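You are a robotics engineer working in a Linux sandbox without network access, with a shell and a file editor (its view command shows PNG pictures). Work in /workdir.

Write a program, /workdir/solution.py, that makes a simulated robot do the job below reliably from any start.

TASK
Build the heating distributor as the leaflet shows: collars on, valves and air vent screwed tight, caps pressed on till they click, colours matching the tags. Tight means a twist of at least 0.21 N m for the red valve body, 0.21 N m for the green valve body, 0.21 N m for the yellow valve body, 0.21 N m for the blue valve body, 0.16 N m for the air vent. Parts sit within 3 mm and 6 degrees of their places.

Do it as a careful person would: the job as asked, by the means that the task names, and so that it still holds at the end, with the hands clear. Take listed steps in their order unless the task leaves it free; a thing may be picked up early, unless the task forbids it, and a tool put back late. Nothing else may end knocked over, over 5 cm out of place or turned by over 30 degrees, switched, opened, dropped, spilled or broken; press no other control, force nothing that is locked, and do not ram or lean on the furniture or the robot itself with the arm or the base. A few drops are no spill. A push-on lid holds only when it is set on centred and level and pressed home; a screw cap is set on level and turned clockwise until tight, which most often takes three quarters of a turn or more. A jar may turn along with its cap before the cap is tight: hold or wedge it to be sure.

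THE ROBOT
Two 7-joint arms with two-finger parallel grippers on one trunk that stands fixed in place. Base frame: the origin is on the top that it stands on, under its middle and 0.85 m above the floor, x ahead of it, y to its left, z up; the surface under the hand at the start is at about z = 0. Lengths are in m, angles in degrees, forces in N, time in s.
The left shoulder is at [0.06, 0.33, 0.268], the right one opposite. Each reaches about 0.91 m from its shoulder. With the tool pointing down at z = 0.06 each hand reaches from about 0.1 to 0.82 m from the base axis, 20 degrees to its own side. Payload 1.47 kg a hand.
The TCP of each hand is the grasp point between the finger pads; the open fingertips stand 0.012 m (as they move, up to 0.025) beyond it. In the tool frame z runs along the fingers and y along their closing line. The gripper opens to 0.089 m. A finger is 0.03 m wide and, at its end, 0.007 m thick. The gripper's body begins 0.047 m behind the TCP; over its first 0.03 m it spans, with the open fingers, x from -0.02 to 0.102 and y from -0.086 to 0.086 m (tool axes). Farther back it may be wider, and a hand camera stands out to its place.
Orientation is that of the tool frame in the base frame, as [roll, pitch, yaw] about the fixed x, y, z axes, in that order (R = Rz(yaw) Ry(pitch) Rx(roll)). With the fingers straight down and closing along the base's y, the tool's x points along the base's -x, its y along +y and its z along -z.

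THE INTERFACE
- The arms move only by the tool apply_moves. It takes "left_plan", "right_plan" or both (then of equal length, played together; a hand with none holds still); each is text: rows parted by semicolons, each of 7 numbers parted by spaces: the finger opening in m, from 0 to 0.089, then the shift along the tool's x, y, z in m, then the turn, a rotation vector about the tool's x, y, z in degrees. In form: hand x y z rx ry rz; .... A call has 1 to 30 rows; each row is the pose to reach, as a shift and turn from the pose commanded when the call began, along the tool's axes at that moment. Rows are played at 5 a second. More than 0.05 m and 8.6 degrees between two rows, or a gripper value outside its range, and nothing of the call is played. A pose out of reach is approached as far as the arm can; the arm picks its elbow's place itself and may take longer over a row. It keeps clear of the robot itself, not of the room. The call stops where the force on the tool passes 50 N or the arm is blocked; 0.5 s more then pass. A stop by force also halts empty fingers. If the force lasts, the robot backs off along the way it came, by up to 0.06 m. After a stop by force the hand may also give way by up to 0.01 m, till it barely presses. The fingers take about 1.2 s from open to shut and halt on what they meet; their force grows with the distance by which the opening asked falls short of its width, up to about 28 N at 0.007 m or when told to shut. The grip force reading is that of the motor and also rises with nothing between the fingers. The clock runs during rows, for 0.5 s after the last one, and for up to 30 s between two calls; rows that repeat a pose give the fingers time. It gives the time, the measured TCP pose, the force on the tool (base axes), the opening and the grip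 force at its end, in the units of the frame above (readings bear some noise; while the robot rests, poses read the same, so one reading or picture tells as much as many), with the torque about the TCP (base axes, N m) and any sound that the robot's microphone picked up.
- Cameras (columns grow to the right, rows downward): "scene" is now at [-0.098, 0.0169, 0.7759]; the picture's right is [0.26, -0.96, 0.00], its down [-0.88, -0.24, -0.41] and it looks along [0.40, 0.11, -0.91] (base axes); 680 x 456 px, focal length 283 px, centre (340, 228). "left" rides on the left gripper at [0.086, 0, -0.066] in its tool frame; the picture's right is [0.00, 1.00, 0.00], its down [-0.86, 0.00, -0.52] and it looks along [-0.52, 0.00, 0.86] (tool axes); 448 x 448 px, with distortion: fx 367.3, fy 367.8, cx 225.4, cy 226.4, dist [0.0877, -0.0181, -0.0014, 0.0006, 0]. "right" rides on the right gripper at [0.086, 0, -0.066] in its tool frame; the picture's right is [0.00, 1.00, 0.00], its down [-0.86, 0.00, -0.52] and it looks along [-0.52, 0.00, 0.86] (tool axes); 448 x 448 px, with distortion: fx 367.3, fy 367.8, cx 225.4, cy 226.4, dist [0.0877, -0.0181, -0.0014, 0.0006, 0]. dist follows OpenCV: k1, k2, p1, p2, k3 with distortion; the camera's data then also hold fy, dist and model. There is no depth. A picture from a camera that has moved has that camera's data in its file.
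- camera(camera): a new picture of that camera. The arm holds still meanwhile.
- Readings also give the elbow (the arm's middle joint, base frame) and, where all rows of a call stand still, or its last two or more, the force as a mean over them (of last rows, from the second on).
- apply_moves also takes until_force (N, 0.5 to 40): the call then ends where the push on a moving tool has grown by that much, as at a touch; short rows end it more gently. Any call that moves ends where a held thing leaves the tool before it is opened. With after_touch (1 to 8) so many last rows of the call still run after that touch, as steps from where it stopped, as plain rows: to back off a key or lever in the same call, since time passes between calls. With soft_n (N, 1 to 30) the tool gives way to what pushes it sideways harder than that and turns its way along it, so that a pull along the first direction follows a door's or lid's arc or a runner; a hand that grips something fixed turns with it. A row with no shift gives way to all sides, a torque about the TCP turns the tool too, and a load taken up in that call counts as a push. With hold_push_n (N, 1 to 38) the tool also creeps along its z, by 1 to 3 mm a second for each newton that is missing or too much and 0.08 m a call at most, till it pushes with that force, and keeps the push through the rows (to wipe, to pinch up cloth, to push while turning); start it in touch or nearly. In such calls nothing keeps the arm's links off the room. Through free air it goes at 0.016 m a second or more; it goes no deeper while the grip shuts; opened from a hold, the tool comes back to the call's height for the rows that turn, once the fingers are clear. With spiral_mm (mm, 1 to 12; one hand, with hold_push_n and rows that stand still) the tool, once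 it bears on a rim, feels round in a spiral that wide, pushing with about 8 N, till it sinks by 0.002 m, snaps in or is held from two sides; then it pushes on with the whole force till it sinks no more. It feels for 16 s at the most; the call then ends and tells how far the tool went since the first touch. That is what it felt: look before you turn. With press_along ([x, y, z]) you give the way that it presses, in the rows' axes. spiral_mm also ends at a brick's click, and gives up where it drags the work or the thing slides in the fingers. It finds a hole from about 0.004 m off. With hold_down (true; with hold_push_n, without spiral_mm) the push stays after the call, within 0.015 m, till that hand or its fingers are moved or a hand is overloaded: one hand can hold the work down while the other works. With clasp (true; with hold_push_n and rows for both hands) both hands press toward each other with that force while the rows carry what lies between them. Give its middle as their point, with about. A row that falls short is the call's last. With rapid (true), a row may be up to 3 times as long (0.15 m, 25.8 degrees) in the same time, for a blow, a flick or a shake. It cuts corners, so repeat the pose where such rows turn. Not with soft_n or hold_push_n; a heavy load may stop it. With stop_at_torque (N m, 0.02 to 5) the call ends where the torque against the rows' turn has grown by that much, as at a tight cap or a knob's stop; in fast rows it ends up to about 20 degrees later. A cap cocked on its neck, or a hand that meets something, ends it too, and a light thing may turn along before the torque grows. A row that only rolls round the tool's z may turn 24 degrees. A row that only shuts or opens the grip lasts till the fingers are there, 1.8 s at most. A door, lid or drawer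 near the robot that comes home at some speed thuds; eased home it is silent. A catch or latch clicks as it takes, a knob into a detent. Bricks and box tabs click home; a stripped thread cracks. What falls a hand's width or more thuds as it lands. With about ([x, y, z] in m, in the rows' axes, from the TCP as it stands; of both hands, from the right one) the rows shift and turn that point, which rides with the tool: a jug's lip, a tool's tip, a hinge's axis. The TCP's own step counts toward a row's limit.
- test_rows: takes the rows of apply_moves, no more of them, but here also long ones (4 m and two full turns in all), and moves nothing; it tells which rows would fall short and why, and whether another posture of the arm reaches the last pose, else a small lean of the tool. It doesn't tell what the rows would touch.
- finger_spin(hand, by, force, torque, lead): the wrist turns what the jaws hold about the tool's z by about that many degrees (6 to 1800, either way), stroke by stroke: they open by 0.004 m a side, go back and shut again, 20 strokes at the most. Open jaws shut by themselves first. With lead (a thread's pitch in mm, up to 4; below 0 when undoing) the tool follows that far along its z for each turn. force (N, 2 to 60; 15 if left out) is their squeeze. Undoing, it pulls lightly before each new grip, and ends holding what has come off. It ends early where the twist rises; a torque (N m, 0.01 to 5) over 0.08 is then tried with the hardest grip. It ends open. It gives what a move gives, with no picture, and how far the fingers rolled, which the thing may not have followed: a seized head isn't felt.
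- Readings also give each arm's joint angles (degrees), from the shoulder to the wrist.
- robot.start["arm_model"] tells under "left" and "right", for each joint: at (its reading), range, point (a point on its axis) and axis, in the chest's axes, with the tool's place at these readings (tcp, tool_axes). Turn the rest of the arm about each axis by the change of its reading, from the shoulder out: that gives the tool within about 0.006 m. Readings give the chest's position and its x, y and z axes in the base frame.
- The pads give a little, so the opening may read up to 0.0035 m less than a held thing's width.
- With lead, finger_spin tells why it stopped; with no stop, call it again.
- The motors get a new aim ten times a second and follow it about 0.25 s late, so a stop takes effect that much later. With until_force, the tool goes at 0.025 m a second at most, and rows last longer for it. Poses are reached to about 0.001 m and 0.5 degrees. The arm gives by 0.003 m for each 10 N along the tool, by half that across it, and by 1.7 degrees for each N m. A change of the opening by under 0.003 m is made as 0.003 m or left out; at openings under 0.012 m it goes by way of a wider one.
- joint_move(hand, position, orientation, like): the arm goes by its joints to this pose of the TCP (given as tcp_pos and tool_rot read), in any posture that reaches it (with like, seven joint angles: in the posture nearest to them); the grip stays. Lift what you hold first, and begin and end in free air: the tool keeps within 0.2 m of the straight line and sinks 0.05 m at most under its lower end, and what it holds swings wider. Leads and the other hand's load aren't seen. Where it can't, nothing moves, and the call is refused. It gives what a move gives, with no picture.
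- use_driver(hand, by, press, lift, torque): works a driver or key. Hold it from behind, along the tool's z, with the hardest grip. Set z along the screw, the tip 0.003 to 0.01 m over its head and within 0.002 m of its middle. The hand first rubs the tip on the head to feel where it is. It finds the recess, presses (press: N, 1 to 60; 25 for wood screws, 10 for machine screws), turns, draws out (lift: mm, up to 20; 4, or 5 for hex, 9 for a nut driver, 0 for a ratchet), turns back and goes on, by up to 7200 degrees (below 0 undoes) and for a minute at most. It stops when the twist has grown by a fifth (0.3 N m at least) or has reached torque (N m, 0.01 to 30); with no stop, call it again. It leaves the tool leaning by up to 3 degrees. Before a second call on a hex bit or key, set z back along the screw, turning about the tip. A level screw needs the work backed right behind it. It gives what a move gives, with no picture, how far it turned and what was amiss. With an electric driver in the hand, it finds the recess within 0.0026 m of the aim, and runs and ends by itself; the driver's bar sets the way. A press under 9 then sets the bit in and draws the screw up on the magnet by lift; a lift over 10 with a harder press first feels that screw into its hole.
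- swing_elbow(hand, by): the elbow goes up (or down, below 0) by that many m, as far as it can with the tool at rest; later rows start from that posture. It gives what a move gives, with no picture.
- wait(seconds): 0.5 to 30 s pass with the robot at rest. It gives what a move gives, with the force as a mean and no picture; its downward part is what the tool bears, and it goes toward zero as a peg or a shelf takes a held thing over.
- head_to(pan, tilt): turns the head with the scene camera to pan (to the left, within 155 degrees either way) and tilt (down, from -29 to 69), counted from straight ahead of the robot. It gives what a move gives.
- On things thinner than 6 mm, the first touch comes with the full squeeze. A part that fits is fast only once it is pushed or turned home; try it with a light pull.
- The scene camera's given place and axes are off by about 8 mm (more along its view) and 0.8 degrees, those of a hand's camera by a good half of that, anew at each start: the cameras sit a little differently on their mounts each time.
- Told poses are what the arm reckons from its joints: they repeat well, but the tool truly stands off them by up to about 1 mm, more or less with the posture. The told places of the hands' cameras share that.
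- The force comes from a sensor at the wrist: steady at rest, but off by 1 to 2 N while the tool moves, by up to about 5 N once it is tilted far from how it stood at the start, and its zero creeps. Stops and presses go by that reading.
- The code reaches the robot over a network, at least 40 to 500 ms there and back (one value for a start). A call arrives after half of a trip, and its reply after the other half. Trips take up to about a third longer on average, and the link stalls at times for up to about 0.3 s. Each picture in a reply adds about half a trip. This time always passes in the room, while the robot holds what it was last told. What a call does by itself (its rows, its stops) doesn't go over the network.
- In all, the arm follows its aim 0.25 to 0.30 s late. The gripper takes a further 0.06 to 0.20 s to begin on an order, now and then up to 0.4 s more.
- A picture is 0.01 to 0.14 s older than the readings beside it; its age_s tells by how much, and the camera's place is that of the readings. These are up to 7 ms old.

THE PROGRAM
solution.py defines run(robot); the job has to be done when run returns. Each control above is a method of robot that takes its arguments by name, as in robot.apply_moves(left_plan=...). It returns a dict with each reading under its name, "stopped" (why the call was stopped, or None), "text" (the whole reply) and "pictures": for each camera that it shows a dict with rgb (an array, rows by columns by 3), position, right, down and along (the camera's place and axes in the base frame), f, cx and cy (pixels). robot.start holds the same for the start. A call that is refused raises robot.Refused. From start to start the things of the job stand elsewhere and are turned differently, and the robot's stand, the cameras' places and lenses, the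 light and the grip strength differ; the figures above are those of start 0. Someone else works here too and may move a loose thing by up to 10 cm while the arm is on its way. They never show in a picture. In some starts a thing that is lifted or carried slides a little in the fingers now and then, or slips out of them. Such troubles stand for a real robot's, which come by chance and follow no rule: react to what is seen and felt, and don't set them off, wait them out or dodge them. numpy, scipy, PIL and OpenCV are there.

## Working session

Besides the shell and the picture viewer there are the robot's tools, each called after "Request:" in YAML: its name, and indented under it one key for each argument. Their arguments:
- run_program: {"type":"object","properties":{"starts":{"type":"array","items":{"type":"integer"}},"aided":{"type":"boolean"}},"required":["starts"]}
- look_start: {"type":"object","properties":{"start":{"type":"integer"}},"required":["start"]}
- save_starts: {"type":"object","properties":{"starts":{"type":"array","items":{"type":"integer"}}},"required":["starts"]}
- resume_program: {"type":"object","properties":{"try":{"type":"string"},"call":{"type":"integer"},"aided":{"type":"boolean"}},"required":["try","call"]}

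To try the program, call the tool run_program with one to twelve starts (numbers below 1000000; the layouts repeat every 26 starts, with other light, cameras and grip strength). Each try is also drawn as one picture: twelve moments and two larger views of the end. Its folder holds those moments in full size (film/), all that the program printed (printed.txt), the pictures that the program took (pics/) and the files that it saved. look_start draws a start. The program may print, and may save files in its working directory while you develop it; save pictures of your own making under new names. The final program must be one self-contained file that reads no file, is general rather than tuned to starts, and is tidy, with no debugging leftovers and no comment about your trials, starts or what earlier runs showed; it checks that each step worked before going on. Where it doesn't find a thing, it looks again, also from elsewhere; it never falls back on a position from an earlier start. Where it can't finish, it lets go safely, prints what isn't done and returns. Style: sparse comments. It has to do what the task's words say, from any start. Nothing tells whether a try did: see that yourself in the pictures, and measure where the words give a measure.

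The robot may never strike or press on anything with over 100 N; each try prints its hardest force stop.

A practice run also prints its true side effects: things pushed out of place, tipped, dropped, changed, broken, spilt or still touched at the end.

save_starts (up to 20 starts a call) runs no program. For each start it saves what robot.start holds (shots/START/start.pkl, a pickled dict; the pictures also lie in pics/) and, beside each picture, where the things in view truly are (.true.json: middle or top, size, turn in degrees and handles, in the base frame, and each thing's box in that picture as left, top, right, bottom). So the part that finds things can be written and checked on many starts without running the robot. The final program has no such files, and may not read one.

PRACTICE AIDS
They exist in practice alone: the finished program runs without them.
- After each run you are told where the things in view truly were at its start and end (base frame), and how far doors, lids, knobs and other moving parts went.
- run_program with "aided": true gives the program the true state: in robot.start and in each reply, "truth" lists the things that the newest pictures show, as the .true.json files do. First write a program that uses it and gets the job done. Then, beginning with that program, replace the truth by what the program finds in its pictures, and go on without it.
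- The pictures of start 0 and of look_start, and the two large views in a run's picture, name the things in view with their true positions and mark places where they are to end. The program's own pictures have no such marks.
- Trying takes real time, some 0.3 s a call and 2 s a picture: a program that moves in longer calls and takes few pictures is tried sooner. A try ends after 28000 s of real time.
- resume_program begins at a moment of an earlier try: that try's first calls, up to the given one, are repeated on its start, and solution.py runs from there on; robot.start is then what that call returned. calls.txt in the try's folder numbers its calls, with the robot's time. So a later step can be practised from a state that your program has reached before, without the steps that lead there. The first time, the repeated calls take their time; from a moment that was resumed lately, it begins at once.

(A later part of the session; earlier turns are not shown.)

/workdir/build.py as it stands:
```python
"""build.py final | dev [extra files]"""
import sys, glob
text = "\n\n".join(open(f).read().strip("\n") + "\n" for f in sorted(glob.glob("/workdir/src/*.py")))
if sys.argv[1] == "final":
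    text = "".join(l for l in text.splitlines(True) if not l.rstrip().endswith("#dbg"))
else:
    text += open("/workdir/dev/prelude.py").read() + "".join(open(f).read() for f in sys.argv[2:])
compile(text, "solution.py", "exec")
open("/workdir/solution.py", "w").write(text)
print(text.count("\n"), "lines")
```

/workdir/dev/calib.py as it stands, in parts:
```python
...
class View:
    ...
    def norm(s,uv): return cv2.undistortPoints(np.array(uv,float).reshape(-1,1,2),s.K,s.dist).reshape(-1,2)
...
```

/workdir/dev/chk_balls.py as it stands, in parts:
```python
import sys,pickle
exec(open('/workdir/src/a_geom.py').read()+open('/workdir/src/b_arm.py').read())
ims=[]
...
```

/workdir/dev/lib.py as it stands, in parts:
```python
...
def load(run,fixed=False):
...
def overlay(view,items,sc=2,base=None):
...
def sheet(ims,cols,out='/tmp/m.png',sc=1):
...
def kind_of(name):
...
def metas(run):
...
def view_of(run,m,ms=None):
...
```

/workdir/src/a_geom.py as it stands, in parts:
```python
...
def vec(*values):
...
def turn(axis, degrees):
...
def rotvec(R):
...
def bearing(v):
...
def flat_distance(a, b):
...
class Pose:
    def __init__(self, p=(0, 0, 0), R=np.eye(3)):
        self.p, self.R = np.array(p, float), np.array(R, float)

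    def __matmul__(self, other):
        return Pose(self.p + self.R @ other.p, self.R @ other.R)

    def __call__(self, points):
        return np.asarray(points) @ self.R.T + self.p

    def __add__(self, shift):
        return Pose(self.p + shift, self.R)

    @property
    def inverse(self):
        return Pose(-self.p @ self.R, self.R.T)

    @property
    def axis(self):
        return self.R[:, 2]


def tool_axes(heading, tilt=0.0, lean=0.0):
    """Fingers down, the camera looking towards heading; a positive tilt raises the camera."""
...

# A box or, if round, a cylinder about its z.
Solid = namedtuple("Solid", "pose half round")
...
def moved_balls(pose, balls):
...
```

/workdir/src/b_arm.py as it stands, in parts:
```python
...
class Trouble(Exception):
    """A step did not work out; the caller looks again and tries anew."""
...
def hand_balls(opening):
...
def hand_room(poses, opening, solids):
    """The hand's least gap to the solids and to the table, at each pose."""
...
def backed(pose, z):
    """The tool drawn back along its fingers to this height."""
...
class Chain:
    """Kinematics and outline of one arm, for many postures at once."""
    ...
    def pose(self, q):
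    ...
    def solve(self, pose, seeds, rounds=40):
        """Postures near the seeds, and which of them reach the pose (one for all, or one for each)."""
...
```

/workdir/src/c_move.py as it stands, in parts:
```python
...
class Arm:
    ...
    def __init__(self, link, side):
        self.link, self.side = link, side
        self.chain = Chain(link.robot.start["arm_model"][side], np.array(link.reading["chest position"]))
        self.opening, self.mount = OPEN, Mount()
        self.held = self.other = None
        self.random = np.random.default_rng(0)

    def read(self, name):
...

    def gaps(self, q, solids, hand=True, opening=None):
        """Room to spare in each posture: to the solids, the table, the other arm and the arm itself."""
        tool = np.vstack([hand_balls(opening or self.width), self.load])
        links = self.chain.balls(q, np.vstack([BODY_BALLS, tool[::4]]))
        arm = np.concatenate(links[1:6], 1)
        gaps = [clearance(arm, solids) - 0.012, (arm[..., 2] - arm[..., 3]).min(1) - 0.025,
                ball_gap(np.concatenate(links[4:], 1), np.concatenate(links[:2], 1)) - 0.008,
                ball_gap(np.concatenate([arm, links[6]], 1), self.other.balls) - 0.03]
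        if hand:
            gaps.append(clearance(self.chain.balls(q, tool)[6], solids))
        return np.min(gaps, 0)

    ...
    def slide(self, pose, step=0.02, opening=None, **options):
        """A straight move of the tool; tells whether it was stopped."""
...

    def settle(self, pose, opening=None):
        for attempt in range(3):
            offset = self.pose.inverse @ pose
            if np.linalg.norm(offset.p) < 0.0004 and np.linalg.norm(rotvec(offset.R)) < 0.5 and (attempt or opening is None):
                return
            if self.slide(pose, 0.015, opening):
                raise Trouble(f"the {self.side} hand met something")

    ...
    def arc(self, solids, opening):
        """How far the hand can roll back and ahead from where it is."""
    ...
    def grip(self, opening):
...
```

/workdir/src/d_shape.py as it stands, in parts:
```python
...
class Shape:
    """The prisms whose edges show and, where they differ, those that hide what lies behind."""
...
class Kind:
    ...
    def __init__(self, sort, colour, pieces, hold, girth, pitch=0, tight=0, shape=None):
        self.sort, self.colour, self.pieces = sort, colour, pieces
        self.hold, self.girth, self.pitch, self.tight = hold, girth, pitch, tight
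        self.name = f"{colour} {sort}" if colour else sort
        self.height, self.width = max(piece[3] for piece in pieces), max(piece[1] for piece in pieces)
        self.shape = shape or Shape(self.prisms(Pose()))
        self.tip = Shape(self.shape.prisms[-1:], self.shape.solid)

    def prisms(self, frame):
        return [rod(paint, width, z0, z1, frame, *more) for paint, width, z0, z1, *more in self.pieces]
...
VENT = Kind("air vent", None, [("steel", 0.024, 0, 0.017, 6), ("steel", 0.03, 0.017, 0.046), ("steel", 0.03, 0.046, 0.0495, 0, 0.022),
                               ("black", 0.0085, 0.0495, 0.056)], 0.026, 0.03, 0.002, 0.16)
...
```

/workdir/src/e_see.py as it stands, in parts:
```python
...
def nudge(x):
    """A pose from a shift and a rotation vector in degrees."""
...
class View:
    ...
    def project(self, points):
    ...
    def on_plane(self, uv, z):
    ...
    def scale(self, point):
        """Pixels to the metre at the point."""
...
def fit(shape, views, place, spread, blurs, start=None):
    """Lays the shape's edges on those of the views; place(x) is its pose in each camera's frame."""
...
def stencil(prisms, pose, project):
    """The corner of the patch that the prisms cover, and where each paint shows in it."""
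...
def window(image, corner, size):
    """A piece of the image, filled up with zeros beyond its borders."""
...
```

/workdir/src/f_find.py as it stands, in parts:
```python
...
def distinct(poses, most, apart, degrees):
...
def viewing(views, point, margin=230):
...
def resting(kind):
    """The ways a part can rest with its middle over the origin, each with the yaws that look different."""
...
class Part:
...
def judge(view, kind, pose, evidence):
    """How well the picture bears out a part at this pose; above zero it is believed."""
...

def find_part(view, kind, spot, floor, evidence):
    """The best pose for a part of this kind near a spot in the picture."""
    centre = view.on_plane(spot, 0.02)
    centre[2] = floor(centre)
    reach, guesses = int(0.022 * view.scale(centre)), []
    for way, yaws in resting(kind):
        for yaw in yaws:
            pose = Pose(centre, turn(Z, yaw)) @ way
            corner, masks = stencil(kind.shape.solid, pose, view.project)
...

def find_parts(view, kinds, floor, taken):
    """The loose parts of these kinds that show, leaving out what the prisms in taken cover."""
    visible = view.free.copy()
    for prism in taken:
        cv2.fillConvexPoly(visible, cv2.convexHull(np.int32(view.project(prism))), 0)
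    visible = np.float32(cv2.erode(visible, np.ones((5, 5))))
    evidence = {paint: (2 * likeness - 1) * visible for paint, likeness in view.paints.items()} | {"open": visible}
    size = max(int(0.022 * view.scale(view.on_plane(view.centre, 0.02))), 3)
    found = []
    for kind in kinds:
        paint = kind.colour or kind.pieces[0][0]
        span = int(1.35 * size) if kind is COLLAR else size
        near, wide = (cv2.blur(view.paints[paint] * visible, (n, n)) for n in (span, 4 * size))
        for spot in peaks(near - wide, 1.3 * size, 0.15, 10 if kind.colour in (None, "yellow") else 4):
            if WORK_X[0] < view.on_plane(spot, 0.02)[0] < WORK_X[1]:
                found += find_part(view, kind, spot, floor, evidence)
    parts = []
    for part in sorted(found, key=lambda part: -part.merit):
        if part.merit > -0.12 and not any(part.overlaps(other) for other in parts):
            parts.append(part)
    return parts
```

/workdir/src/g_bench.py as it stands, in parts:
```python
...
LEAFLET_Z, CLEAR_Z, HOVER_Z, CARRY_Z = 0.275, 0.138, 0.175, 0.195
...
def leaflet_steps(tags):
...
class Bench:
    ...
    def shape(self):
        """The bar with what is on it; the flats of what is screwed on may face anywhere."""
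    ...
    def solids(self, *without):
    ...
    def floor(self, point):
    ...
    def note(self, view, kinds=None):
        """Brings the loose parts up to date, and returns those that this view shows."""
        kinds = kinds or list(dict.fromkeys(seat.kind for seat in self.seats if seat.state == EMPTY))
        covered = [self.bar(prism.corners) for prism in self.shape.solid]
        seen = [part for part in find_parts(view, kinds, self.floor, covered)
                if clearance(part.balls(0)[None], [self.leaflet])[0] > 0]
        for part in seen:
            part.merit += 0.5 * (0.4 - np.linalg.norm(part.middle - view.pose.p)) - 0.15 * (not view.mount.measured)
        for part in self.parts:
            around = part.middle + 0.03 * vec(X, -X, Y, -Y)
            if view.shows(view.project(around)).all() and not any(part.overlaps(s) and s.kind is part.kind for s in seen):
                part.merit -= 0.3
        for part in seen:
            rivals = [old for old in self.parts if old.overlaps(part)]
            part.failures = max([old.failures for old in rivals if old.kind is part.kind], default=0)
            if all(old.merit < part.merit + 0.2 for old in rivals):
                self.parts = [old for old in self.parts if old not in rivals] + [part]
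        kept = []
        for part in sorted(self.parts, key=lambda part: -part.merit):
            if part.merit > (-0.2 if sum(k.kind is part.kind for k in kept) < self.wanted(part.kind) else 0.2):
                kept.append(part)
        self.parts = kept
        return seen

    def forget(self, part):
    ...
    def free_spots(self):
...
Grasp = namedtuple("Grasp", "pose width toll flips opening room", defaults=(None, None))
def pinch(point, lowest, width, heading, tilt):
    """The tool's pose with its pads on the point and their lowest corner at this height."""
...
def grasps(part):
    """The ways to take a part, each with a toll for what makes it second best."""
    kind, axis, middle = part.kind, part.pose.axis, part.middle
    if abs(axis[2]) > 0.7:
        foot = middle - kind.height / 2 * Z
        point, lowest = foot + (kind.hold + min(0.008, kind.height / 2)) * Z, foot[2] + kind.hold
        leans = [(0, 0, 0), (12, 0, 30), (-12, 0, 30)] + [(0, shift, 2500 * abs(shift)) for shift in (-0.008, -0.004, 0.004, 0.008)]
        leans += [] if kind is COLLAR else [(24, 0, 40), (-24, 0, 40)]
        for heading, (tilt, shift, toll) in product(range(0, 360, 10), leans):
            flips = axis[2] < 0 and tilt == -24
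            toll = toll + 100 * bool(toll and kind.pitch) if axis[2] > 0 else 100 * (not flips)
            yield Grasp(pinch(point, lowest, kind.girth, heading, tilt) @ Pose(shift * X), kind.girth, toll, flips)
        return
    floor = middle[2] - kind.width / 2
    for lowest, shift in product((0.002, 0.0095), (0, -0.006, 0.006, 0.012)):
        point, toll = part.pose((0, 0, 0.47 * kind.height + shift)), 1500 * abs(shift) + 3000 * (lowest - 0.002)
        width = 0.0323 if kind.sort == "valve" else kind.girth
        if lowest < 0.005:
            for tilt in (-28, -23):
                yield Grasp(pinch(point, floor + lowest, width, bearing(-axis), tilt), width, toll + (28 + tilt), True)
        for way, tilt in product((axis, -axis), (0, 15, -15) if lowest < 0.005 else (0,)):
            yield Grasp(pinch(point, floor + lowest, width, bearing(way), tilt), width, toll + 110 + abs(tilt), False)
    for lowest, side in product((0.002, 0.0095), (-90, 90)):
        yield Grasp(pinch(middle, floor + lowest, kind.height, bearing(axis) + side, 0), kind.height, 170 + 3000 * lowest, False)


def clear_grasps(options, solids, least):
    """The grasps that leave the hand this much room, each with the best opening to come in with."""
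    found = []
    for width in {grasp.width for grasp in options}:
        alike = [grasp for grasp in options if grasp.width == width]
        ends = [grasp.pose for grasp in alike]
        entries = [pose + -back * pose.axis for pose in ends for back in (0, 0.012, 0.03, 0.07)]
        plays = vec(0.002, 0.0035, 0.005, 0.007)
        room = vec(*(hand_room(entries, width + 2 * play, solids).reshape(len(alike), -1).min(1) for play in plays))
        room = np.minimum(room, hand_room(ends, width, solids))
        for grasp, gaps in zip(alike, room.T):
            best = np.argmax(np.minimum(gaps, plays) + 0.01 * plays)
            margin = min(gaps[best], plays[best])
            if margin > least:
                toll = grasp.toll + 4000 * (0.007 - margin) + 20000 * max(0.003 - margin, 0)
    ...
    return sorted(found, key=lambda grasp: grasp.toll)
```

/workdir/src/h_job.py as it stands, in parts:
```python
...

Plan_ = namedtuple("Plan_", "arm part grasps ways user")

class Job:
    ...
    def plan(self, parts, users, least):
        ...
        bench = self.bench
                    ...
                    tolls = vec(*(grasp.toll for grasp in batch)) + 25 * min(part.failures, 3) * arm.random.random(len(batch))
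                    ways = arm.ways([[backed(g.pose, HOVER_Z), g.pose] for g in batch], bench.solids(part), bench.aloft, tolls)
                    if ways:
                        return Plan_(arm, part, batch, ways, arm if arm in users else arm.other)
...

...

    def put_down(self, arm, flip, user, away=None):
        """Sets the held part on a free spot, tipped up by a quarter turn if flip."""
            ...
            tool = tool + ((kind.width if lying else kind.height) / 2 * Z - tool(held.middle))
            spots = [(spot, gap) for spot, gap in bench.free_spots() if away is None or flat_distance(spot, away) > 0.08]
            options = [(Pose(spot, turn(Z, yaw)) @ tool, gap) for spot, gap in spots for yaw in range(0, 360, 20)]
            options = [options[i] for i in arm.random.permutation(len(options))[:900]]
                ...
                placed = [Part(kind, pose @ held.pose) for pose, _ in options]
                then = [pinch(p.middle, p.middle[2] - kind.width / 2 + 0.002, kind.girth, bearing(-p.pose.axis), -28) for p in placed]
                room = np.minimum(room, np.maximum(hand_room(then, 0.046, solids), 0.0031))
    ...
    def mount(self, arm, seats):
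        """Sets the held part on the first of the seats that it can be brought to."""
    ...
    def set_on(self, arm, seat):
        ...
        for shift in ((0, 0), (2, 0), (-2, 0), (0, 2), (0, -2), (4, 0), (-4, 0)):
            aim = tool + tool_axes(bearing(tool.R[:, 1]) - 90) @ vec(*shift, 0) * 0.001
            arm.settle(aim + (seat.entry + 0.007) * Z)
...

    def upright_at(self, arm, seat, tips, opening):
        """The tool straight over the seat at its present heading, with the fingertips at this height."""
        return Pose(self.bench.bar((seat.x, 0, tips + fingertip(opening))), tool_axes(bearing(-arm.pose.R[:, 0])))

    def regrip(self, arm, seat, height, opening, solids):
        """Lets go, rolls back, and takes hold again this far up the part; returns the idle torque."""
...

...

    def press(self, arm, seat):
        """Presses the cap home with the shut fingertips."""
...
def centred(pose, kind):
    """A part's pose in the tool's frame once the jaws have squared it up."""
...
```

```bash
cd /workdir; cat > /tmp/a.py <<'EOF'
exec(open('/workdir/dev/lib.py').read())
ims=[]
for run,calls in (('016_start7',(140,158,168,172,176,180)),('016_start1',(127,1174))):
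    for m in metas(run):
        if m['call'] in calls:
            v=view_of(run,m); 
            ims.append(overlay(v,[(K[n].shape,Pose(*p)) for n,p,_ in m['parts']],1))
            print(run,m['call'],[(t['name'][:12],np.round(t['centre'],3).tolist()) for t in m['truth'] if 'valve body' in t['name']])
sheet(ims,4)
EOF
python3 /tmp/a.py | cut -c1-260
```

```text
016_start7 140 [('red valve bo', [0.327, 0.354, 0.018]), ('green valve ', [0.344, 0.399, 0.018]), ('yellow valve', [0.25, 0.526, 0.018]), ('blue valve b', [0.297, 0.407, 0.018])]
016_start7 158 [('red valve bo', [0.327, 0.354, 0.018]), ('green valve ', [0.344, 0.399, 0.018]), ('yellow valve', [0.296, 0.499, 0.018]), ('blue valve b', [0.297, 0.407, 0.018])]
016_start7 168 [('red valve bo', [0.327, 0.354, 0.018]), ('green valve ', [0.344, 0.399, 0.018]), ('yellow valve', [0.295, 0.498, 0.018]), ('blue valve b', [0.297, 0.407, 0.018])]
016_start7 172 [('red valve bo', [0.327, 0.354, 0.018]), ('green valve ', [0.344, 0.399, 0.018]), ('yellow valve', [0.295, 0.498, 0.018]), ('blue valve b', [0.297, 0.407, 0.018])]
016_start7 176 [('red valve bo', [0.327, 0.354, 0.018]), ('green valve ', [0.344, 0.399, 0.018]), ('yellow valve', [0.295, 0.498, 0.018]), ('blue valve b', [0.297, 0.407, 0.018])]
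016_start7 180 [('red valve bo', [0.327, 0.354, 0.018]), ('green valve ', [0.344, 0.399, 0.018]), ('yellow valve', [0.295, 0.498, 0.018]), ('blue valve b', [0.297, 0.407, 0.018])]
016_start1 127 [('red valve bo', [0.338, 0.393, 0.018]), ('green valve ', [0.323, 0.499, 0.028]), ('yellow valve', [0.32, 0.298, 0.028]), ('blue valve b', [0.33, 0.447, 0.018])]
016_start1 1174 [('red valve bo', [0.338, 0.393, 0.018]), ('green valve ', [0.237, 0.041, 0.099]), ('yellow valve', [0.276, 0.084, 0.099]), ('blue valve b', [0.33, 0.447, 0.018])]
```

View /tmp/m.png

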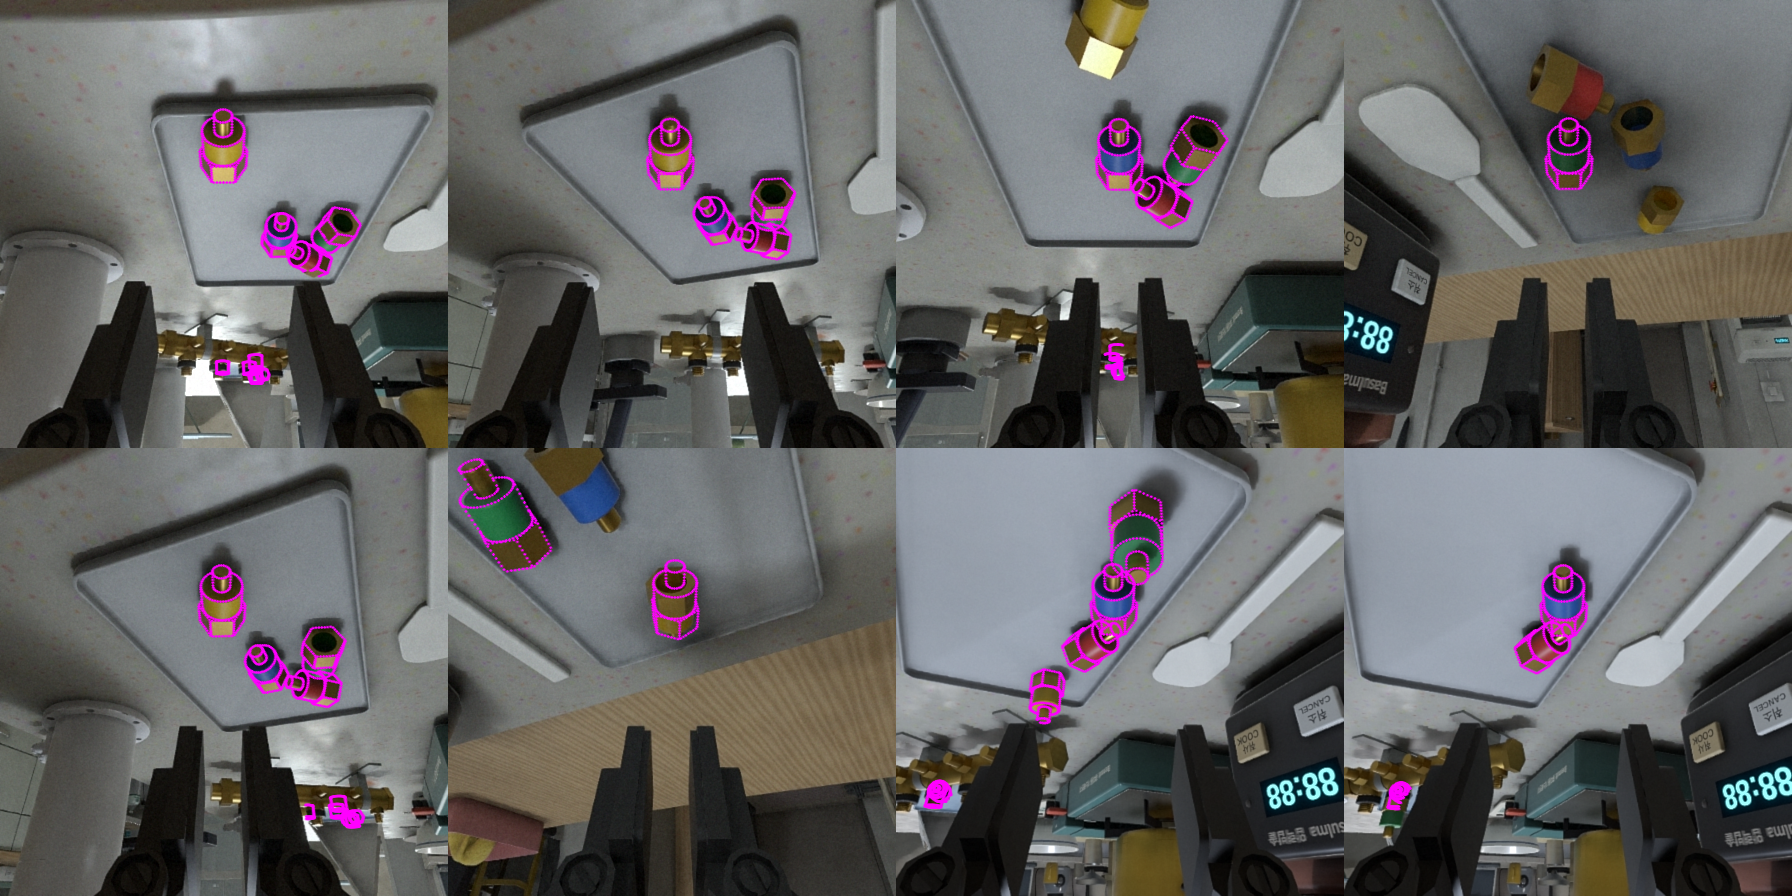

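```bash
cd /workdir; cat > solution.py <<'EOF'
def run(robot):
    def mv(o, rz, **k):
        r = robot.apply_moves(left_plan=f"{o} 0 0 0 0 0 {rz}", **k)
        h = [l for l in r["text"].splitlines() if l.startswith("heard")]
        print(rz, "yaw", r["left_tool_rot"][2], "T", r["left_ft_torque"][2], "w", r["left_opening"], "g", r["left_grasp_force"], r["stopped"] or "", h or "")
        return r["left_ft_torque"][2], h
    for i in range(14):
        if mv(0, 2)[0] > 0.08: break
    for i in range(6):
        if mv(0, 0.7)[0] > 0.33: break
    print("back")
    for i in range(9):
        mv(0, -1.2)
    print("ahead")
    for i in range(26):
        t, h = mv(0, 1.2)
        if h: break
    mv(0, 1.2); mv(0, 1.2)
    mv(0.04, 0)
EOF
```

```text
(no output)
```

Request:
resume_program:
  try: "016_start1"
  call: 178
  aided: true

```text
start 1: the program ran to its end; ended at 405 s after 53 calls; force stops 0; side effects: none; picture: runs/017_start1/film.png
truly, at the start (base frame, m): distributor bar middle [0.262, 0.067, 0.044], turned 48.0 degrees; seal collar middle [0.235, 0.526, 0.009], turned -73.0 degrees; seal collar middle [0.248, 0.449, 0.009], turned -77.0 degrees; seal collar middle [0.269, 0.347, 0.009], turned 73.0 degrees; seal collar middle [0.24, 0.299, 0.009], turned -91.0 degrees; red valve body middle [0.338, 0.393, 0.018], turned 68.0 degrees; red valve cap middle [0.223, -0.263, 0.017], turned 109.0 degrees; green valve body middle [0.323, 0.499, 0.028], turned -91.0 degrees; green valve cap middle [0.337, -0.334, 0.017], turned -151.0 degrees; yellow valve body middle [0.32, 0.298, 0.028], turned -91.0 degrees; yellow valve cap middle [0.287, -0.187, 0.017], turned 87.0 degrees; blue valve body middle [0.33, 0.447, 0.018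], turned 111.0 degrees; blue valve cap middle [0.29, -0.379, 0.017], turned -99.0 degrees; air vent middle [0.231, -0.175, 0.019], turned -4.0 degrees; canister lever middle [0.429, -0.063, 0.062], turned to 0.0 degrees (shut 0.0, open 45.0); camping stove knob middle [0.435, -0.12, 0.05], turned to 0.0 degrees (shut 0.0, open 150.0)
truly, at the end (base frame, m): distributor bar middle [0.262, 0.067, 0.044], turned 48.0 degrees; seal collar middle [0.237, 0.039, 0.071], turned 118.0 degrees; seal collar middle [0.198, -0.003, 0.071], turned -43.0 degrees; red valve body middle [0.338, 0.393, 0.018], turned 68.0 degrees; red valve cap middle [0.223, -0.263, 0.017], turned 109.0 degrees; green valve body middle [0.237, 0.04, 0.099], turned -142.0 degrees; green valve cap middle [0.337, -0.334, 0.017], turned -151.0 degrees; yellow valve body middle [0.32, 0.298, 0.028], turned -91.0 degrees; yellow valve cap middle [0.287, -0.187, 0.017], turned 87.0 degrees; blue valve body middle [0.33, 0.447, 0.018], turned 111.0 degrees; blue valve cap middle [0.29, -0.379, 0.017], turned -99.0 degrees; air vent middle [0.231, -0.175, 0.019], turned -4.0 degrees; canister lever middle [0.429, -0.063, 0.062], turned to 0.0 degrees (shut 0.0, open 45.0); camping stove knob middle [0.435, -0.12, 0.05], turned to 0.0 degrees (shut 0.0, open 150.0); leaflet middle [0.277, -0.678, 0.133], turned -90.0 degrees; camping stove middle [0.58, 0.015, 0.054], turned -90.0 degrees
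truly, parts that move: canister lever turns from 0 (shut) to 45 (open) degrees: 0 at the start, 0 to 0 on the way, 0 at the end; camping stove knob turns from 0 (shut) to 150 (open) degrees: 0 at the start, 0 to 0 on the way, 0 at the end; rice cooker cancel button slides from 0 (shut) to 3 (open) mm: -0 at the start, -0 to -0 on the way, -0 at the end; kitchen scale tare button slides from 0 (shut) to 2 (open) mm: -0 at the start, -0 to -0 on the way, -0 at the end; rice cooker cook button slides from 0 (shut) to 3 (open) mm: -0 at the start, -0 to -0 on the way, -0 at the end
2 yaw 94.7 T 0.03 w 0.0281 g 27.5  
2 yaw 92.5 T 0.04 w 0.0281 g 27.9  
2 yaw 90.9 T 0.03 w 0.0281 g 28.0  
2 yaw 88.7 T 0.03 w 0.0281 g 28.4  
2 yaw 86.8 T 0.03 w 0.0281 g 28.2  
2 yaw 84.9 T 0.04 w 0.0281 g 27.7  
2 yaw 82.9 T 0.03 w 0.0281 g 28.1  
2 yaw 80.8 T 0.05 w 0.0281 g 27.5  
2 yaw 78.8 T 0.11 w 0.0281 g 28.0  
0.7 yaw 78.2 T 0.17 w 0.0281 g 27.8  
0.7 yaw 77.3 T 0.14 w 0.0281 g 27.9  
0.7 yaw 77.0 T 0.12 w 0.0281 g 28.1  
0.7 yaw 76.2 T 0.28 w 0.0281 g 28.3  
0.7 yaw 75.7 T 0.28 w 0.0281 g 27.5  
0.7 yaw 75.1 T 0.33 w 0.0281 g 28.2  
back
-1.2 yaw 75.2 T -0.25 w 0.0281 g 27.0  
-1.2 yaw 76.4 T -0.27 w 0.0281 g 27.7  
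-1.2 yaw 77.5 T -0.2 w 0.0281 g 27.8  
-1.2 yaw 79.1 T -0.06 w 0.0281 g 27.7  
-1.2 yaw 80.1 T -0.04 w 0.0281 g 27.8  
-1.2 yaw 81.3 T -0.02 w 0.0281 g 28.0  
-1.2 yaw 82.6 T -0.05 w 0.0281 g 27.5  
-1.2 yaw 84.0 T -0.05 w 0.0281 g 28.1  
-1.2 yaw 85.1 T -0.04 w 0.0281 g 28.5  
ahead
1.2 yaw 84.2 T 0.03 w 0.0281 g 28.1  
1.2 yaw 82.8 T 0.05 w 0.0281 g 27.7  
1.2 yaw 81.8 T 0.06 w 0.0281 g 27.3  
1.2 yaw 80.7 T 0.05 w 0.0281 g 27.5  
1.2 yaw 79.2 T 0.0 w 0.0281 g 28.4  
1.2 yaw 78.4 T 0.16 w 0.0281 g 28.1  
1.2 yaw 77.1 T 0.21 w 0.0281 g 27.7  
1.2 yaw 76.2 T 0.22 w 0.0281 g 28.2  
1.2 yaw 75.1 T 0.43 w 0.0281 g 28.6  
1.2 yaw 74.1 T 0.4 w 0.0281 g 28.6  
1.2 yaw 72.8 T 0.5 w 0.0281 g 28.6  
1.2 yaw 72.0 T 0.63 w 0.0281 g 28.1  
1.2 yaw 70.9 T 0.64 w 0.0281 g 27.9  
1.2 yaw 69.8 T 0.78 w 0.0284 g 28.2  
1.2 yaw 68.3 T 0.69 w 0.0284 g 27.5  
1.2 yaw 67.3 T 0.63 w 0.0287 g 27.7  
1.2 yaw 65.8 T 0.69 w 0.0287 g 27.6  
1.2 yaw 64.8 T 0.64 w 0.0292 g 27.9  
1.2 yaw 63.5 T 0.64 w 0.0292 g 27.7  
1.2 yaw 62.4 T 0.6 w 0.0296 g 27.5  
1.2 yaw 61.1 T 0.6 w 0.0299 g 27.5  
1.2 yaw 60.0 T 0.54 w 0.0299 g 28.4  
1.2 yaw 58.7 T 0.57 w 0.0304 g 27.9  
1.2 yaw 57.4 T 0.55 w 0.0304 g 27.5  
1.2 yaw 56.2 T 0.51 w 0.0308 g 27.9  
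1.2 yaw 55.0 T 0.51 w 0.0308 g 27.7  
1.2 yaw 53.8 T 0.51 w 0.0308 g 28.3  
1.2 yaw 52.6 T 0.5 w 0.0313 g 28.4  
0 yaw 51.5 T -0.02 w 0.0405 g 0.0
```

```bash
cd /workdir; ls shots | tr '\n' ' '; cat > dev/fake.py <<'EOF'
exec(open('/workdir/dev/lib.py').read())
LOG=sys.stdout
class FakeRobot:
    class Refused(Exception): pass
    def __init__(self,start):
        self.start=pickle.load(open(f'/workdir/shots/{start}/start.pkl','rb')); self.r=dict(self.start); self.r['text']=''; self.r['stopped']=None
        self.ch={s:Chain(self.start['arm_model'][s],np.array(self.start['chest position'])) for s in ('left','right')}; self.n=0
    def put(self,side,q,opening=None):
        p=self.ch[side].pose(np.array(q,float)); self.r=dict(self.r)
        self.r.update({f'{side}_joint angles':list(q),f'{side}_tcp_pos':p.p,f'{side}_tool_rot':Rotation.from_matrix(p.R).as_euler('xyz',degrees=True)})
        if opening is not None: self.r[f'{side}_opening']=opening
        self.n+=1
        return self.r
    def joint_move(self,hand,position,orientation,like): return self.put(hand,like)
    def apply_moves(self,left_plan=None,right_plan=None,**k):
        side='left' if left_plan else 'right'; ch=self.ch[side]; q=np.array(self.r[f'{side}_joint angles'],float); p0=ch.pose(q)
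        for row in (left_plan or right_plan).split(';'):
            x=vec(*map(float,row.split())); qq,ok=ch.solve(p0@nudge(x[1:]),[q]); q=qq[0]
        if not ok[0]: print('FAKE: out of reach')
        return self.put(side,q,max(x[0],self.minw))
    minw=0.03
def job_at(run,call):
    s=int(run.split('start')[1])%26
    m=[m for m in metas(run) if m['call']<=call][-1]; r=FakeRobot(s); job=Job(r); b=job.bench
    for a in job.arms: job.link.reading=r.put(a.side,m['q'][a.side],m['opening']); a.mount.measured=True
    b.bar=Pose(*m['bar']); b.trays=[Pose(*t) for t in m['trays']]
    b.tags=[n.split()[0] for n,*_ in m['seats'][4:8]]; b.seats=[s for st in leaflet_steps(b.tags) for s in st]
    for s_,(n,x,z,st) in zip(b.seats,m['seats']): s_.z,s_.state=z,st
    b.parts=[Part(K[n],Pose(*p),me) for n,p,me in m['parts']]
    job.busy={a for a in job.arms if a.side==m['cam']}
    return job,r,m
EOF
cat > /tmp/a.py <<'EOF'
exec(open('/workdir/dev/fake.py').read())
job,r,m=job_at('016_start7',140); arm=job.arms[0]; bench=job.bench
part=[p for p in bench.parts if p.kind.name=='yellow valve'][0]
g=clear_grasps(list(grasps(part)),bench.solids(part),0.0015)[0]
held=Part(part.kind,centred(g.pose.inverse@part.pose,part.kind)); bench.forget(part); arm.held=held
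print(g.pose.axis, held.pose.axis, held.pose.p)
tool=Pose(R=turn(g.pose.R[:,1],90)@g.pose.R); print('after', tool.axis,(tool@held.pose).axis, tool.R[:,0])
tool=Pose(R=turn(g.pose.R[:,1],-90)@g.pose.R); print('after', tool.axis,(tool@held.pose).axis, tool.R[:,0])
EOF
python3 /tmp/a.py
```

```text
0 1 10 11 12 13 14 15 16 17 18 19 2 20 21 22 23 24 25 3 4 5 6 7 8 9 [-0.02211602 -0.46895035 -0.88294759] [ 8.82947593e-01 -3.07883092e-10 -4.69471563e-01] [-1.42066268e-02  7.23525265e-12  2.67545983e-02]
after [ 0.04159419  0.88196733 -0.46947156] [-3.02311985e-10  1.25386584e-10  1.00000000e+00] [0.02211602 0.46895035 0.88294759]
after [-0.04159419 -0.88196733  0.46947156] [-3.12770580e-10 -9.63785166e-11 -1.00000000e+00] [-0.02211602 -0.46895035 -0.88294759]
```

```bash
cd /workdir; cat > /tmp/a.py <<'EOF'
exec(open('/workdir/dev/fake.py').read())
job,r,m=job_at('016_start7',140); arm=job.arms[0]; bench=job.bench
part=[p for p in bench.parts if p.kind.name=='yellow valve'][0]; kind=part.kind
bench.forget(part); solids=bench.solids()
for tilt in (-23,-28,-33,-38):
  for shift in (-0.006,0,0.006,0.012):
    point=part.pose((0,0,0.47*kind.height+shift)); pose=pinch(point,0.006,0.0323,bearing(-part.pose.axis),tilt)
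    held=Part(kind,centred(pose.inverse@part.pose,kind)); arm.held=held
    tool=Pose(R=turn(pose.R[:,1],90)@pose.R); tool=tool+(kind.height/2*Z-tool(held.middle))
    opts=[Pose(spot,turn(Z,yaw))@tool for spot,gap in bench.free_spots() for yaw in range(0,360,20)]
    room=hand_room(opts,0.046,solids); good=np.flatnonzero(room>0.003)
    ends=[opts[i] for i in np.random.permutation(good)[:250]]
    ways=arm.ways([[end+(CARRY_Z+0.01-end.p[2])*Z,end+0.08*Z,end] for end in ends],solids,bench.aloft)
    hb=moved_balls(pose,hand_balls(0.046)); big=hb[hb[:,3]>0.01]
    print(tilt,shift,'pick: lowest body',round((big[:,2]-big[:,3]).min(),4),'| put tcp z',round(tool.p[2],4),'room max',room.max().round(4),len(good),'of',len(opts),'ways',len(ways),[round(w.cost) for w in ways[:3]])
EOF
python3 /tmp/a.py
```

```text
-23 -0.006 pick: lowest body 0.0423 | put tcp z 0.0232 room max -0.0078 0 of 1278 ways 0 []
-23 0 pick: lowest body 0.0423 | put tcp z 0.0292 room max -0.0018 0 of 1278 ways 0 []
-23 0.006 pick: lowest body 0.0423 | put tcp z 0.0352 room max 0.0042 170 of 1278 ways 45 [31, 33, 33]
-23 0.012 pick: lowest body 0.0423 | put tcp z 0.0412 room max 0.0102 462 of 1278 ways 50 [31, 35, 35]
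-28 -0.006 pick: lowest body 0.0371 | put tcp z 0.0251 room max 0.0029 0 of 1278 ways 0 []
-28 0 pick: lowest body 0.0371 | put tcp z 0.0311 room max 0.0089 403 of 1278 ways 28 [30, 31, 33]
-28 0.006 pick: lowest body 0.0371 | put tcp z 0.0371 room max 0.0149 519 of 1278 ways 57 [24, 34, 36]
-28 0.012 pick: lowest body 0.0371 | put tcp z 0.0431 room max 0.0209 568 of 1278 ways 33 [35, 38, 39]
-33 -0.006 pick: lowest body 0.0271 | put tcp z 0.0271 room max 0.0137 416 of 1278 ways 44 [30, 30, 30]
-33 0 pick: lowest body 0.0271 | put tcp z 0.0331 room max 0.0197 517 of 1278 ways 34 [27, 28, 28]
-33 0.006 pick: lowest body 0.0271 | put tcp z 0.0391 room max 0.0257 603 of 1278 ways 38 [26, 28, 30]
-33 0.012 pick: lowest body 0.0271 | put tcp z 0.0451 room max 0.0317 689 of 1278 ways 40 [26, 27, 31]
-38 -0.006 pick: lowest body 0.0169 | put tcp z 0.0292 room max 0.0246 515 of 1278 ways 46 [26, 26, 28]
-38 0 pick: lowest body 0.0169 | put tcp z 0.0352 room max 0.0306 648 of 1278 ways 39 [23, 24, 28]
-38 0.006 pick: lowest body 0.0169 | put tcp z 0.0412 room max 0.0366 721 of 1278 ways 48 [22, 25, 26]
-38 0.012 pick: lowest body 0.0169 | put tcp z 0.0472 room max 0.0426 786 of 1278 ways 49 [22, 22, 23]
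```

```bash
cd /workdir; python3 - <<'EOF'
import re
def sub(f,a,b,n=1):
    s=open(f).read(); assert s.count(a)>=1,(f,a); open(f,'w').write(s.replace(a,b) if n==0 else s.replace(a,b,n))
# --- tracking of known parts
s=open('src/f_find.py').read()
a=s.index('def find_part(view'); b=s.index('def find_parts(')
s=s[:a]+'''def guess_poses(view, kind, spot, floor, evidence):
    """Rough poses for a part of this kind near a spot in the picture."""
    centre = view.on_plane(spot, 0.02)
    centre[2] = floor(centre)
    reach, guesses = int(0.022 * view.scale(centre)), []
    for way, yaws in resting(kind):
        for yaw in yaws:
            pose = Pose(centre, turn(Z, yaw)) @ way
            corner, masks = stencil(kind.shape.solid, pose, view.project)
            score = sum(cv2.matchTemplate(window(evidence[paint], corner - reach, np.add(mask.shape[::-1], 2 * reach)), mask, cv2.TM_CCORR)
                        for paint, mask in masks.items())
            _, height, _, shift = cv2.minMaxLoc(score)
            middle = Part(kind, pose).middle
            moved = view.on_plane(view.project(middle) + shift - reach, middle[2])
            moved[2] += floor(moved) - centre[2]
            guesses.append((height, pose + (moved - middle)))
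    least = -0.1 * (0.03 * view.scale(centre)) ** 2
    standing = [pose for height, pose in guesses if abs(pose.axis[2]) > 0.5 and height > 2 * least]
    lying = [pose for height, pose in sorted(guesses, key=lambda guess: -guess[0]) if abs(pose.axis[2]) < 0.5 and height > least]
    return standing + distinct(lying[:1] + [pose @ kind.end_for_end for pose in lying[:1]] + lying, 3, 1, 40)


def fit_part(view, kind, guess, evidence):
    middle, lying, parts = Part(kind, guess).middle, abs(guess.axis[2]) < 0.5, []
    blur = view.scale(middle) * 0.002
    for roll in (0, 30) if kind.pitch and (kind is VENT or not lying) else (0,):
        def place(x):
            return Pose(middle + (x[0], x[1], 0), turn(Z, x[2])) @ (guess + -middle) @ Pose(R=turn(Z, roll + x[3]))

        x = fit(kind.shape, [view], lambda x: [view.pose.inverse @ place(x)], (0.004, 0.004, 12 if lying else 0.1, 15 if kind.pitch else 0.1),
                (max(blur, 2), max(0.7 * blur, 1.5), 1.3, 1))
        parts.append(Part(kind, place(x), judge(view, kind, place(x), evidence)))
    return max(parts, key=lambda part: part.merit)


'''+s[b:]
s=s.replace('def find_parts(view, kinds, floor, taken):','def find_parts(view, kinds, floor, taken, known):')
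s=s.replace('''    found = []
    for kind in kinds:
        paint =''','''    guesses = [(part.kind, part.pose) for part in known if part.kind in kinds and viewing([view], part.middle, 200)]
    for kind in kinds:
        paint =''')
s=s.replace('''                found += find_part(view, kind, spot, floor, evidence)
    parts = []
    for part in sorted(found, key=lambda part: -part.merit):''','''                guesses += [(kind, pose) for pose in guess_poses(view, kind, spot, floor, evidence)]
    parts = []
    for part in sorted((fit_part(view, *guess, evidence) for guess in guesses), key=lambda part: -part.merit):''')
open('src/f_find.py','w').write(s)
sub('src/d_shape.py','''        self.tip = Shape(self.shape.prisms[-1:], self.shape.solid)
''','''        self.tip = Shape(self.shape.prisms[-1:], self.shape.solid)
        self.end_for_end = Pose((0, 0, self.height), turn(Y, 180))
''')
sub('src/g_bench.py','find_parts(view, kinds, self.floor, covered)','find_parts(view, kinds, self.floor, covered, self.parts)')
sub('src/g_bench.py','''        if lowest < 0.005:
            for tilt in (-28, -23):
                yield Grasp(pinch(point, floor + lowest, width, bearing(-axis), tilt), width, toll + (28 + tilt), True)
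''','''        for tilt in (-35, -29, -23):
            if 830 * (shift + lowest - 0.002) - tilt > 26.5:
                yield Grasp(pinch(point, floor + lowest, width, bearing(-axis), tilt), width, toll + (35 + tilt), True)
''')
sub('src/g_bench.py','830 * (shift + lowest - 0.002) - tilt','830 * shift - tilt')
# --- job
sub('src/h_job.py','Plan_ = namedtuple("Plan_", ','Pick = namedtuple("Pick", ')
sub('src/h_job.py','Plan_(','Pick(')
sub('src/h_job.py','''                    ways = arm.ways([[backed(g.pose, HOVER_Z), g.pose] for g in batch], bench.solids(part), bench.aloft, tolls)
''','''                    paths = [[Pose((*part.middle[:2], HOVER_Z), tool_axes(heading_of(g.pose))), backed(g.pose, HOVER_Z), g.pose] for g in batch]
                    ways = arm.ways(paths, bench.solids(part), bench.aloft, tolls)
''')
sub('src/h_job.py','tool_axes(bearing(-arm.pose.R[:, 0])))','tool_axes(heading_of(arm.pose)))')
sub('src/h_job.py','tool_axes(bearing(tool.R[:, 1]) - 90)','tool_axes(heading_of(tool))')
sub('src/a_geom.py','''# A box or, if round''','''def heading_of(tool):
    return bearing(tool.R[:, 1]) - 90


# A box or, if round''')
sub('src/h_job.py','def put_down(self, arm, flip, user, away=None):','def put_down(self, arm, flip, user):')
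sub('src/h_job.py','''            spots = [(spot, gap) for spot, gap in bench.free_spots() if away is None or flat_distance(spot, away) > 0.08]
            options = [(Pose(spot, turn(Z, yaw)) @ tool, gap) for spot, gap in spots for yaw''','''            options = [(Pose(spot, turn(Z, yaw)) @ tool, gap) for spot, gap in bench.free_spots() for yaw''')
sub('src/h_job.py','bearing(-p.pose.axis), -28)','bearing(-p.pose.axis), -29)')
s=open('src/h_job.py').read()
a=s.index('    def regrip('); b=s.index('    def press(')
s=s[:a]+'''    def regrip(self, arm, seat, height, opening, back):
        """Lets go, rolls back, and takes hold again this far up the part; returns the idle torque."""
        arm.grip(opening)
        if arm.roll(max(arm.arc(self.bench.solids(seat.x), opening)[0], -back)):
            raise Trouble("the hand was stopped as it rolled back")
        arm.settle(self.upright_at(arm, seat, seat.z + height, seat.kind.girth), within=0.001)
        idle = arm.twist
        arm.grip(0)
        if not -0.003 < arm.width - seat.kind.girth < 0.007:
            raise Trouble(f"the {seat.kind.name} is not on its stud")
        return idle

    def screw(self, arm, seat):
        """Turns the part in, stroke by stroke, and tightens it."""
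        kind, solids = seat.kind, self.bench.solids(seat.x)
        loose, turned, stops = kind.girth + 0.009, 0, 0
        while turned < 2500 and stops < 6:
            arm.slide(arm.pose + -0.0015 * Z)
            before, ahead = heading_of(arm.pose), arm.arc(solids, loose)[1]
            stopped = arm.roll(ahead, stop_at_torque=0.1)
            stroke = (before - heading_of(arm.pose) + 10) % 360 - 10
            turned, seat.z = turned + max(stroke, 30), max(seat.z - kind.pitch * stroke / 360, seat.home)
            print("   stroke", round(stroke), "of", ahead, "stopped", stopped, "T", arm.read("ft_torque"), "F", arm.read("contact_force"), "z", arm.pose.p[2].round(4), "total", round(turned), file=LOG)  #dbg
            if stopped or arm.twist > 0.1:
                stops += 1
                if self.tighten(arm, seat):
                    arm.grip(loose + 0.005)
                    seat.z = seat.home
                    return
            self.regrip(arm, seat, kind.hold + 0.001, loose, 330)
        raise Trouble(f"the {kind.name} does not get tight")

    def tighten(self, arm, seat):
        """Small turns until the wrist reads well over the twist asked for; a valve is held by its flats.

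        A torque stop leaves the hand springing back, so plain steps come last."""
        kind, goal = seat.kind, 1.6 * seat.kind.tight
        height, opening, steps = (0.006, 0.04, 32) if kind.sort == "valve" else (kind.hold, kind.girth + 0.009, 9)
        ahead = arm.arc(self.bench.solids(seat.x), opening)[1]
        idle = self.regrip(arm, seat, height, opening, max(110 - ahead, 0))
        if not arm.roll(42, 1.5, stop_at_torque=0.1) and arm.twist - idle < 0.08:
            return False
        twists = [arm.twist - idle]
        while twists[-1] < goal and len(twists) <= steps:
            arm.roll(np.clip((goal + 0.04 - twists[-1]) / 0.1, 1, 2))
            twists.append(arm.twist - idle)
        print("      twists", np.round(twists, 2).tolist(), "w", arm.width, file=LOG)  #dbg
        return max(twists[-3:]) > 1.3 * kind.tight

'''+s[b:]
open('src/h_job.py','w').write(s)
sub('src/c_move.py','''    def gaps(self''','''    @property
    def twist(self):
        """The torque against a clockwise turn, seen from above."""
        return self.read("ft_torque")[2]

    def gaps(self''')
sub('src/c_move.py','''    def settle(self, pose, opening=None):
        for attempt in range(3):
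            offset = self.pose.inverse @ pose
            if np.linalg.norm(offset.p) < 0.0004 and np.linalg.norm(rotvec(offset.R)) < 0.5 and (attempt or opening is None):
                return
            if self.slide(pose, 0.015, opening):
''','''    def settle(self, pose, opening=None, within=0.0007):
        for attempt in range(3):
            here = self.pose
            if np.linalg.norm(pose.p - here.p) < within and np.linalg.norm(rotvec(here.R.T @ pose.R)) < 0.7 and (attempt or opening is None):
                return
            if self.slide(pose + 0.35 * bool(attempt) * (here.p - pose.p), 0.015, opening):
''')
EOF
cat > /tmp/x1.py <<'EOF'
_n=[0]
def STOP_AT_TROUBLE(t):
    _n[0]+=1
    return _n[0]>=8
EOF
python3 build.py dev /tmp/x1.py; cat > /tmp/a.py <<'EOF'
exec(open('/workdir/dev/fake.py').read())
for run,calls in (('016_start7',(140,158,168,172,176,180)),('016_start1',(127,1174))):
  for c in calls:
    job,r,m=job_at(run,c); v=view_of(run,m); t=time.time()
    seen=job.bench.note(v); T={kind_of(t['name']):t for t in m['truth'] if kind_of(t['name'])}
    print(run,c,round(time.time()-t,1),[(p.kind.name[:5],round(p.merit,2),round(1e3*flat_distance(p.middle,T[p.kind]['centre']),1) if p.kind in T else None) for p in seen])
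EOF
python3 /tmp/a.py
```

```text
1756 lines
016_start7 140 2.0 [('yello', np.float64(0.59), np.float64(1.8)), ('green', np.float64(0.41), np.float64(1.1))]
016_start7 158 2.0 [('yello', np.float64(0.61), np.float64(0.8)), ('green', np.float64(0.06), np.float64(0.8))]
016_start7 168 1.8 [('green', np.float64(0.57), np.float64(1.2)), ('blue ', np.float64(0.09), np.float64(1.1))]
016_start7 172 2.7 [('yello', np.float64(0.87), np.float64(0.8)), ('red v', np.float64(0.85), np.float64(1.8)), ('blue ', np.float64(0.32), np.float64(1.6)), ('green', np.float64(0.02), np.float64(1.6))]
016_start7 176 2.4 [('yello', np.float64(0.6), np.float64(11.6)), ('green', np.float64(0.06), np.float64(1.0))]
016_start7 180 2.8 [('yello', np.float64(0.75), np.float64(1.2)), ('green', np.float64(0.52), np.float64(0.9))]
016_start1 127 1.7 [('green', np.float64(0.79), np.float64(1.7)), ('yello', np.float64(0.4), np.float64(4.3)), ('red v', np.float64(-0.06), np.float64(16.1))]
016_start1 1174 0.8 [('blue ', np.float64(0.17), np.float64(1.8))]
```

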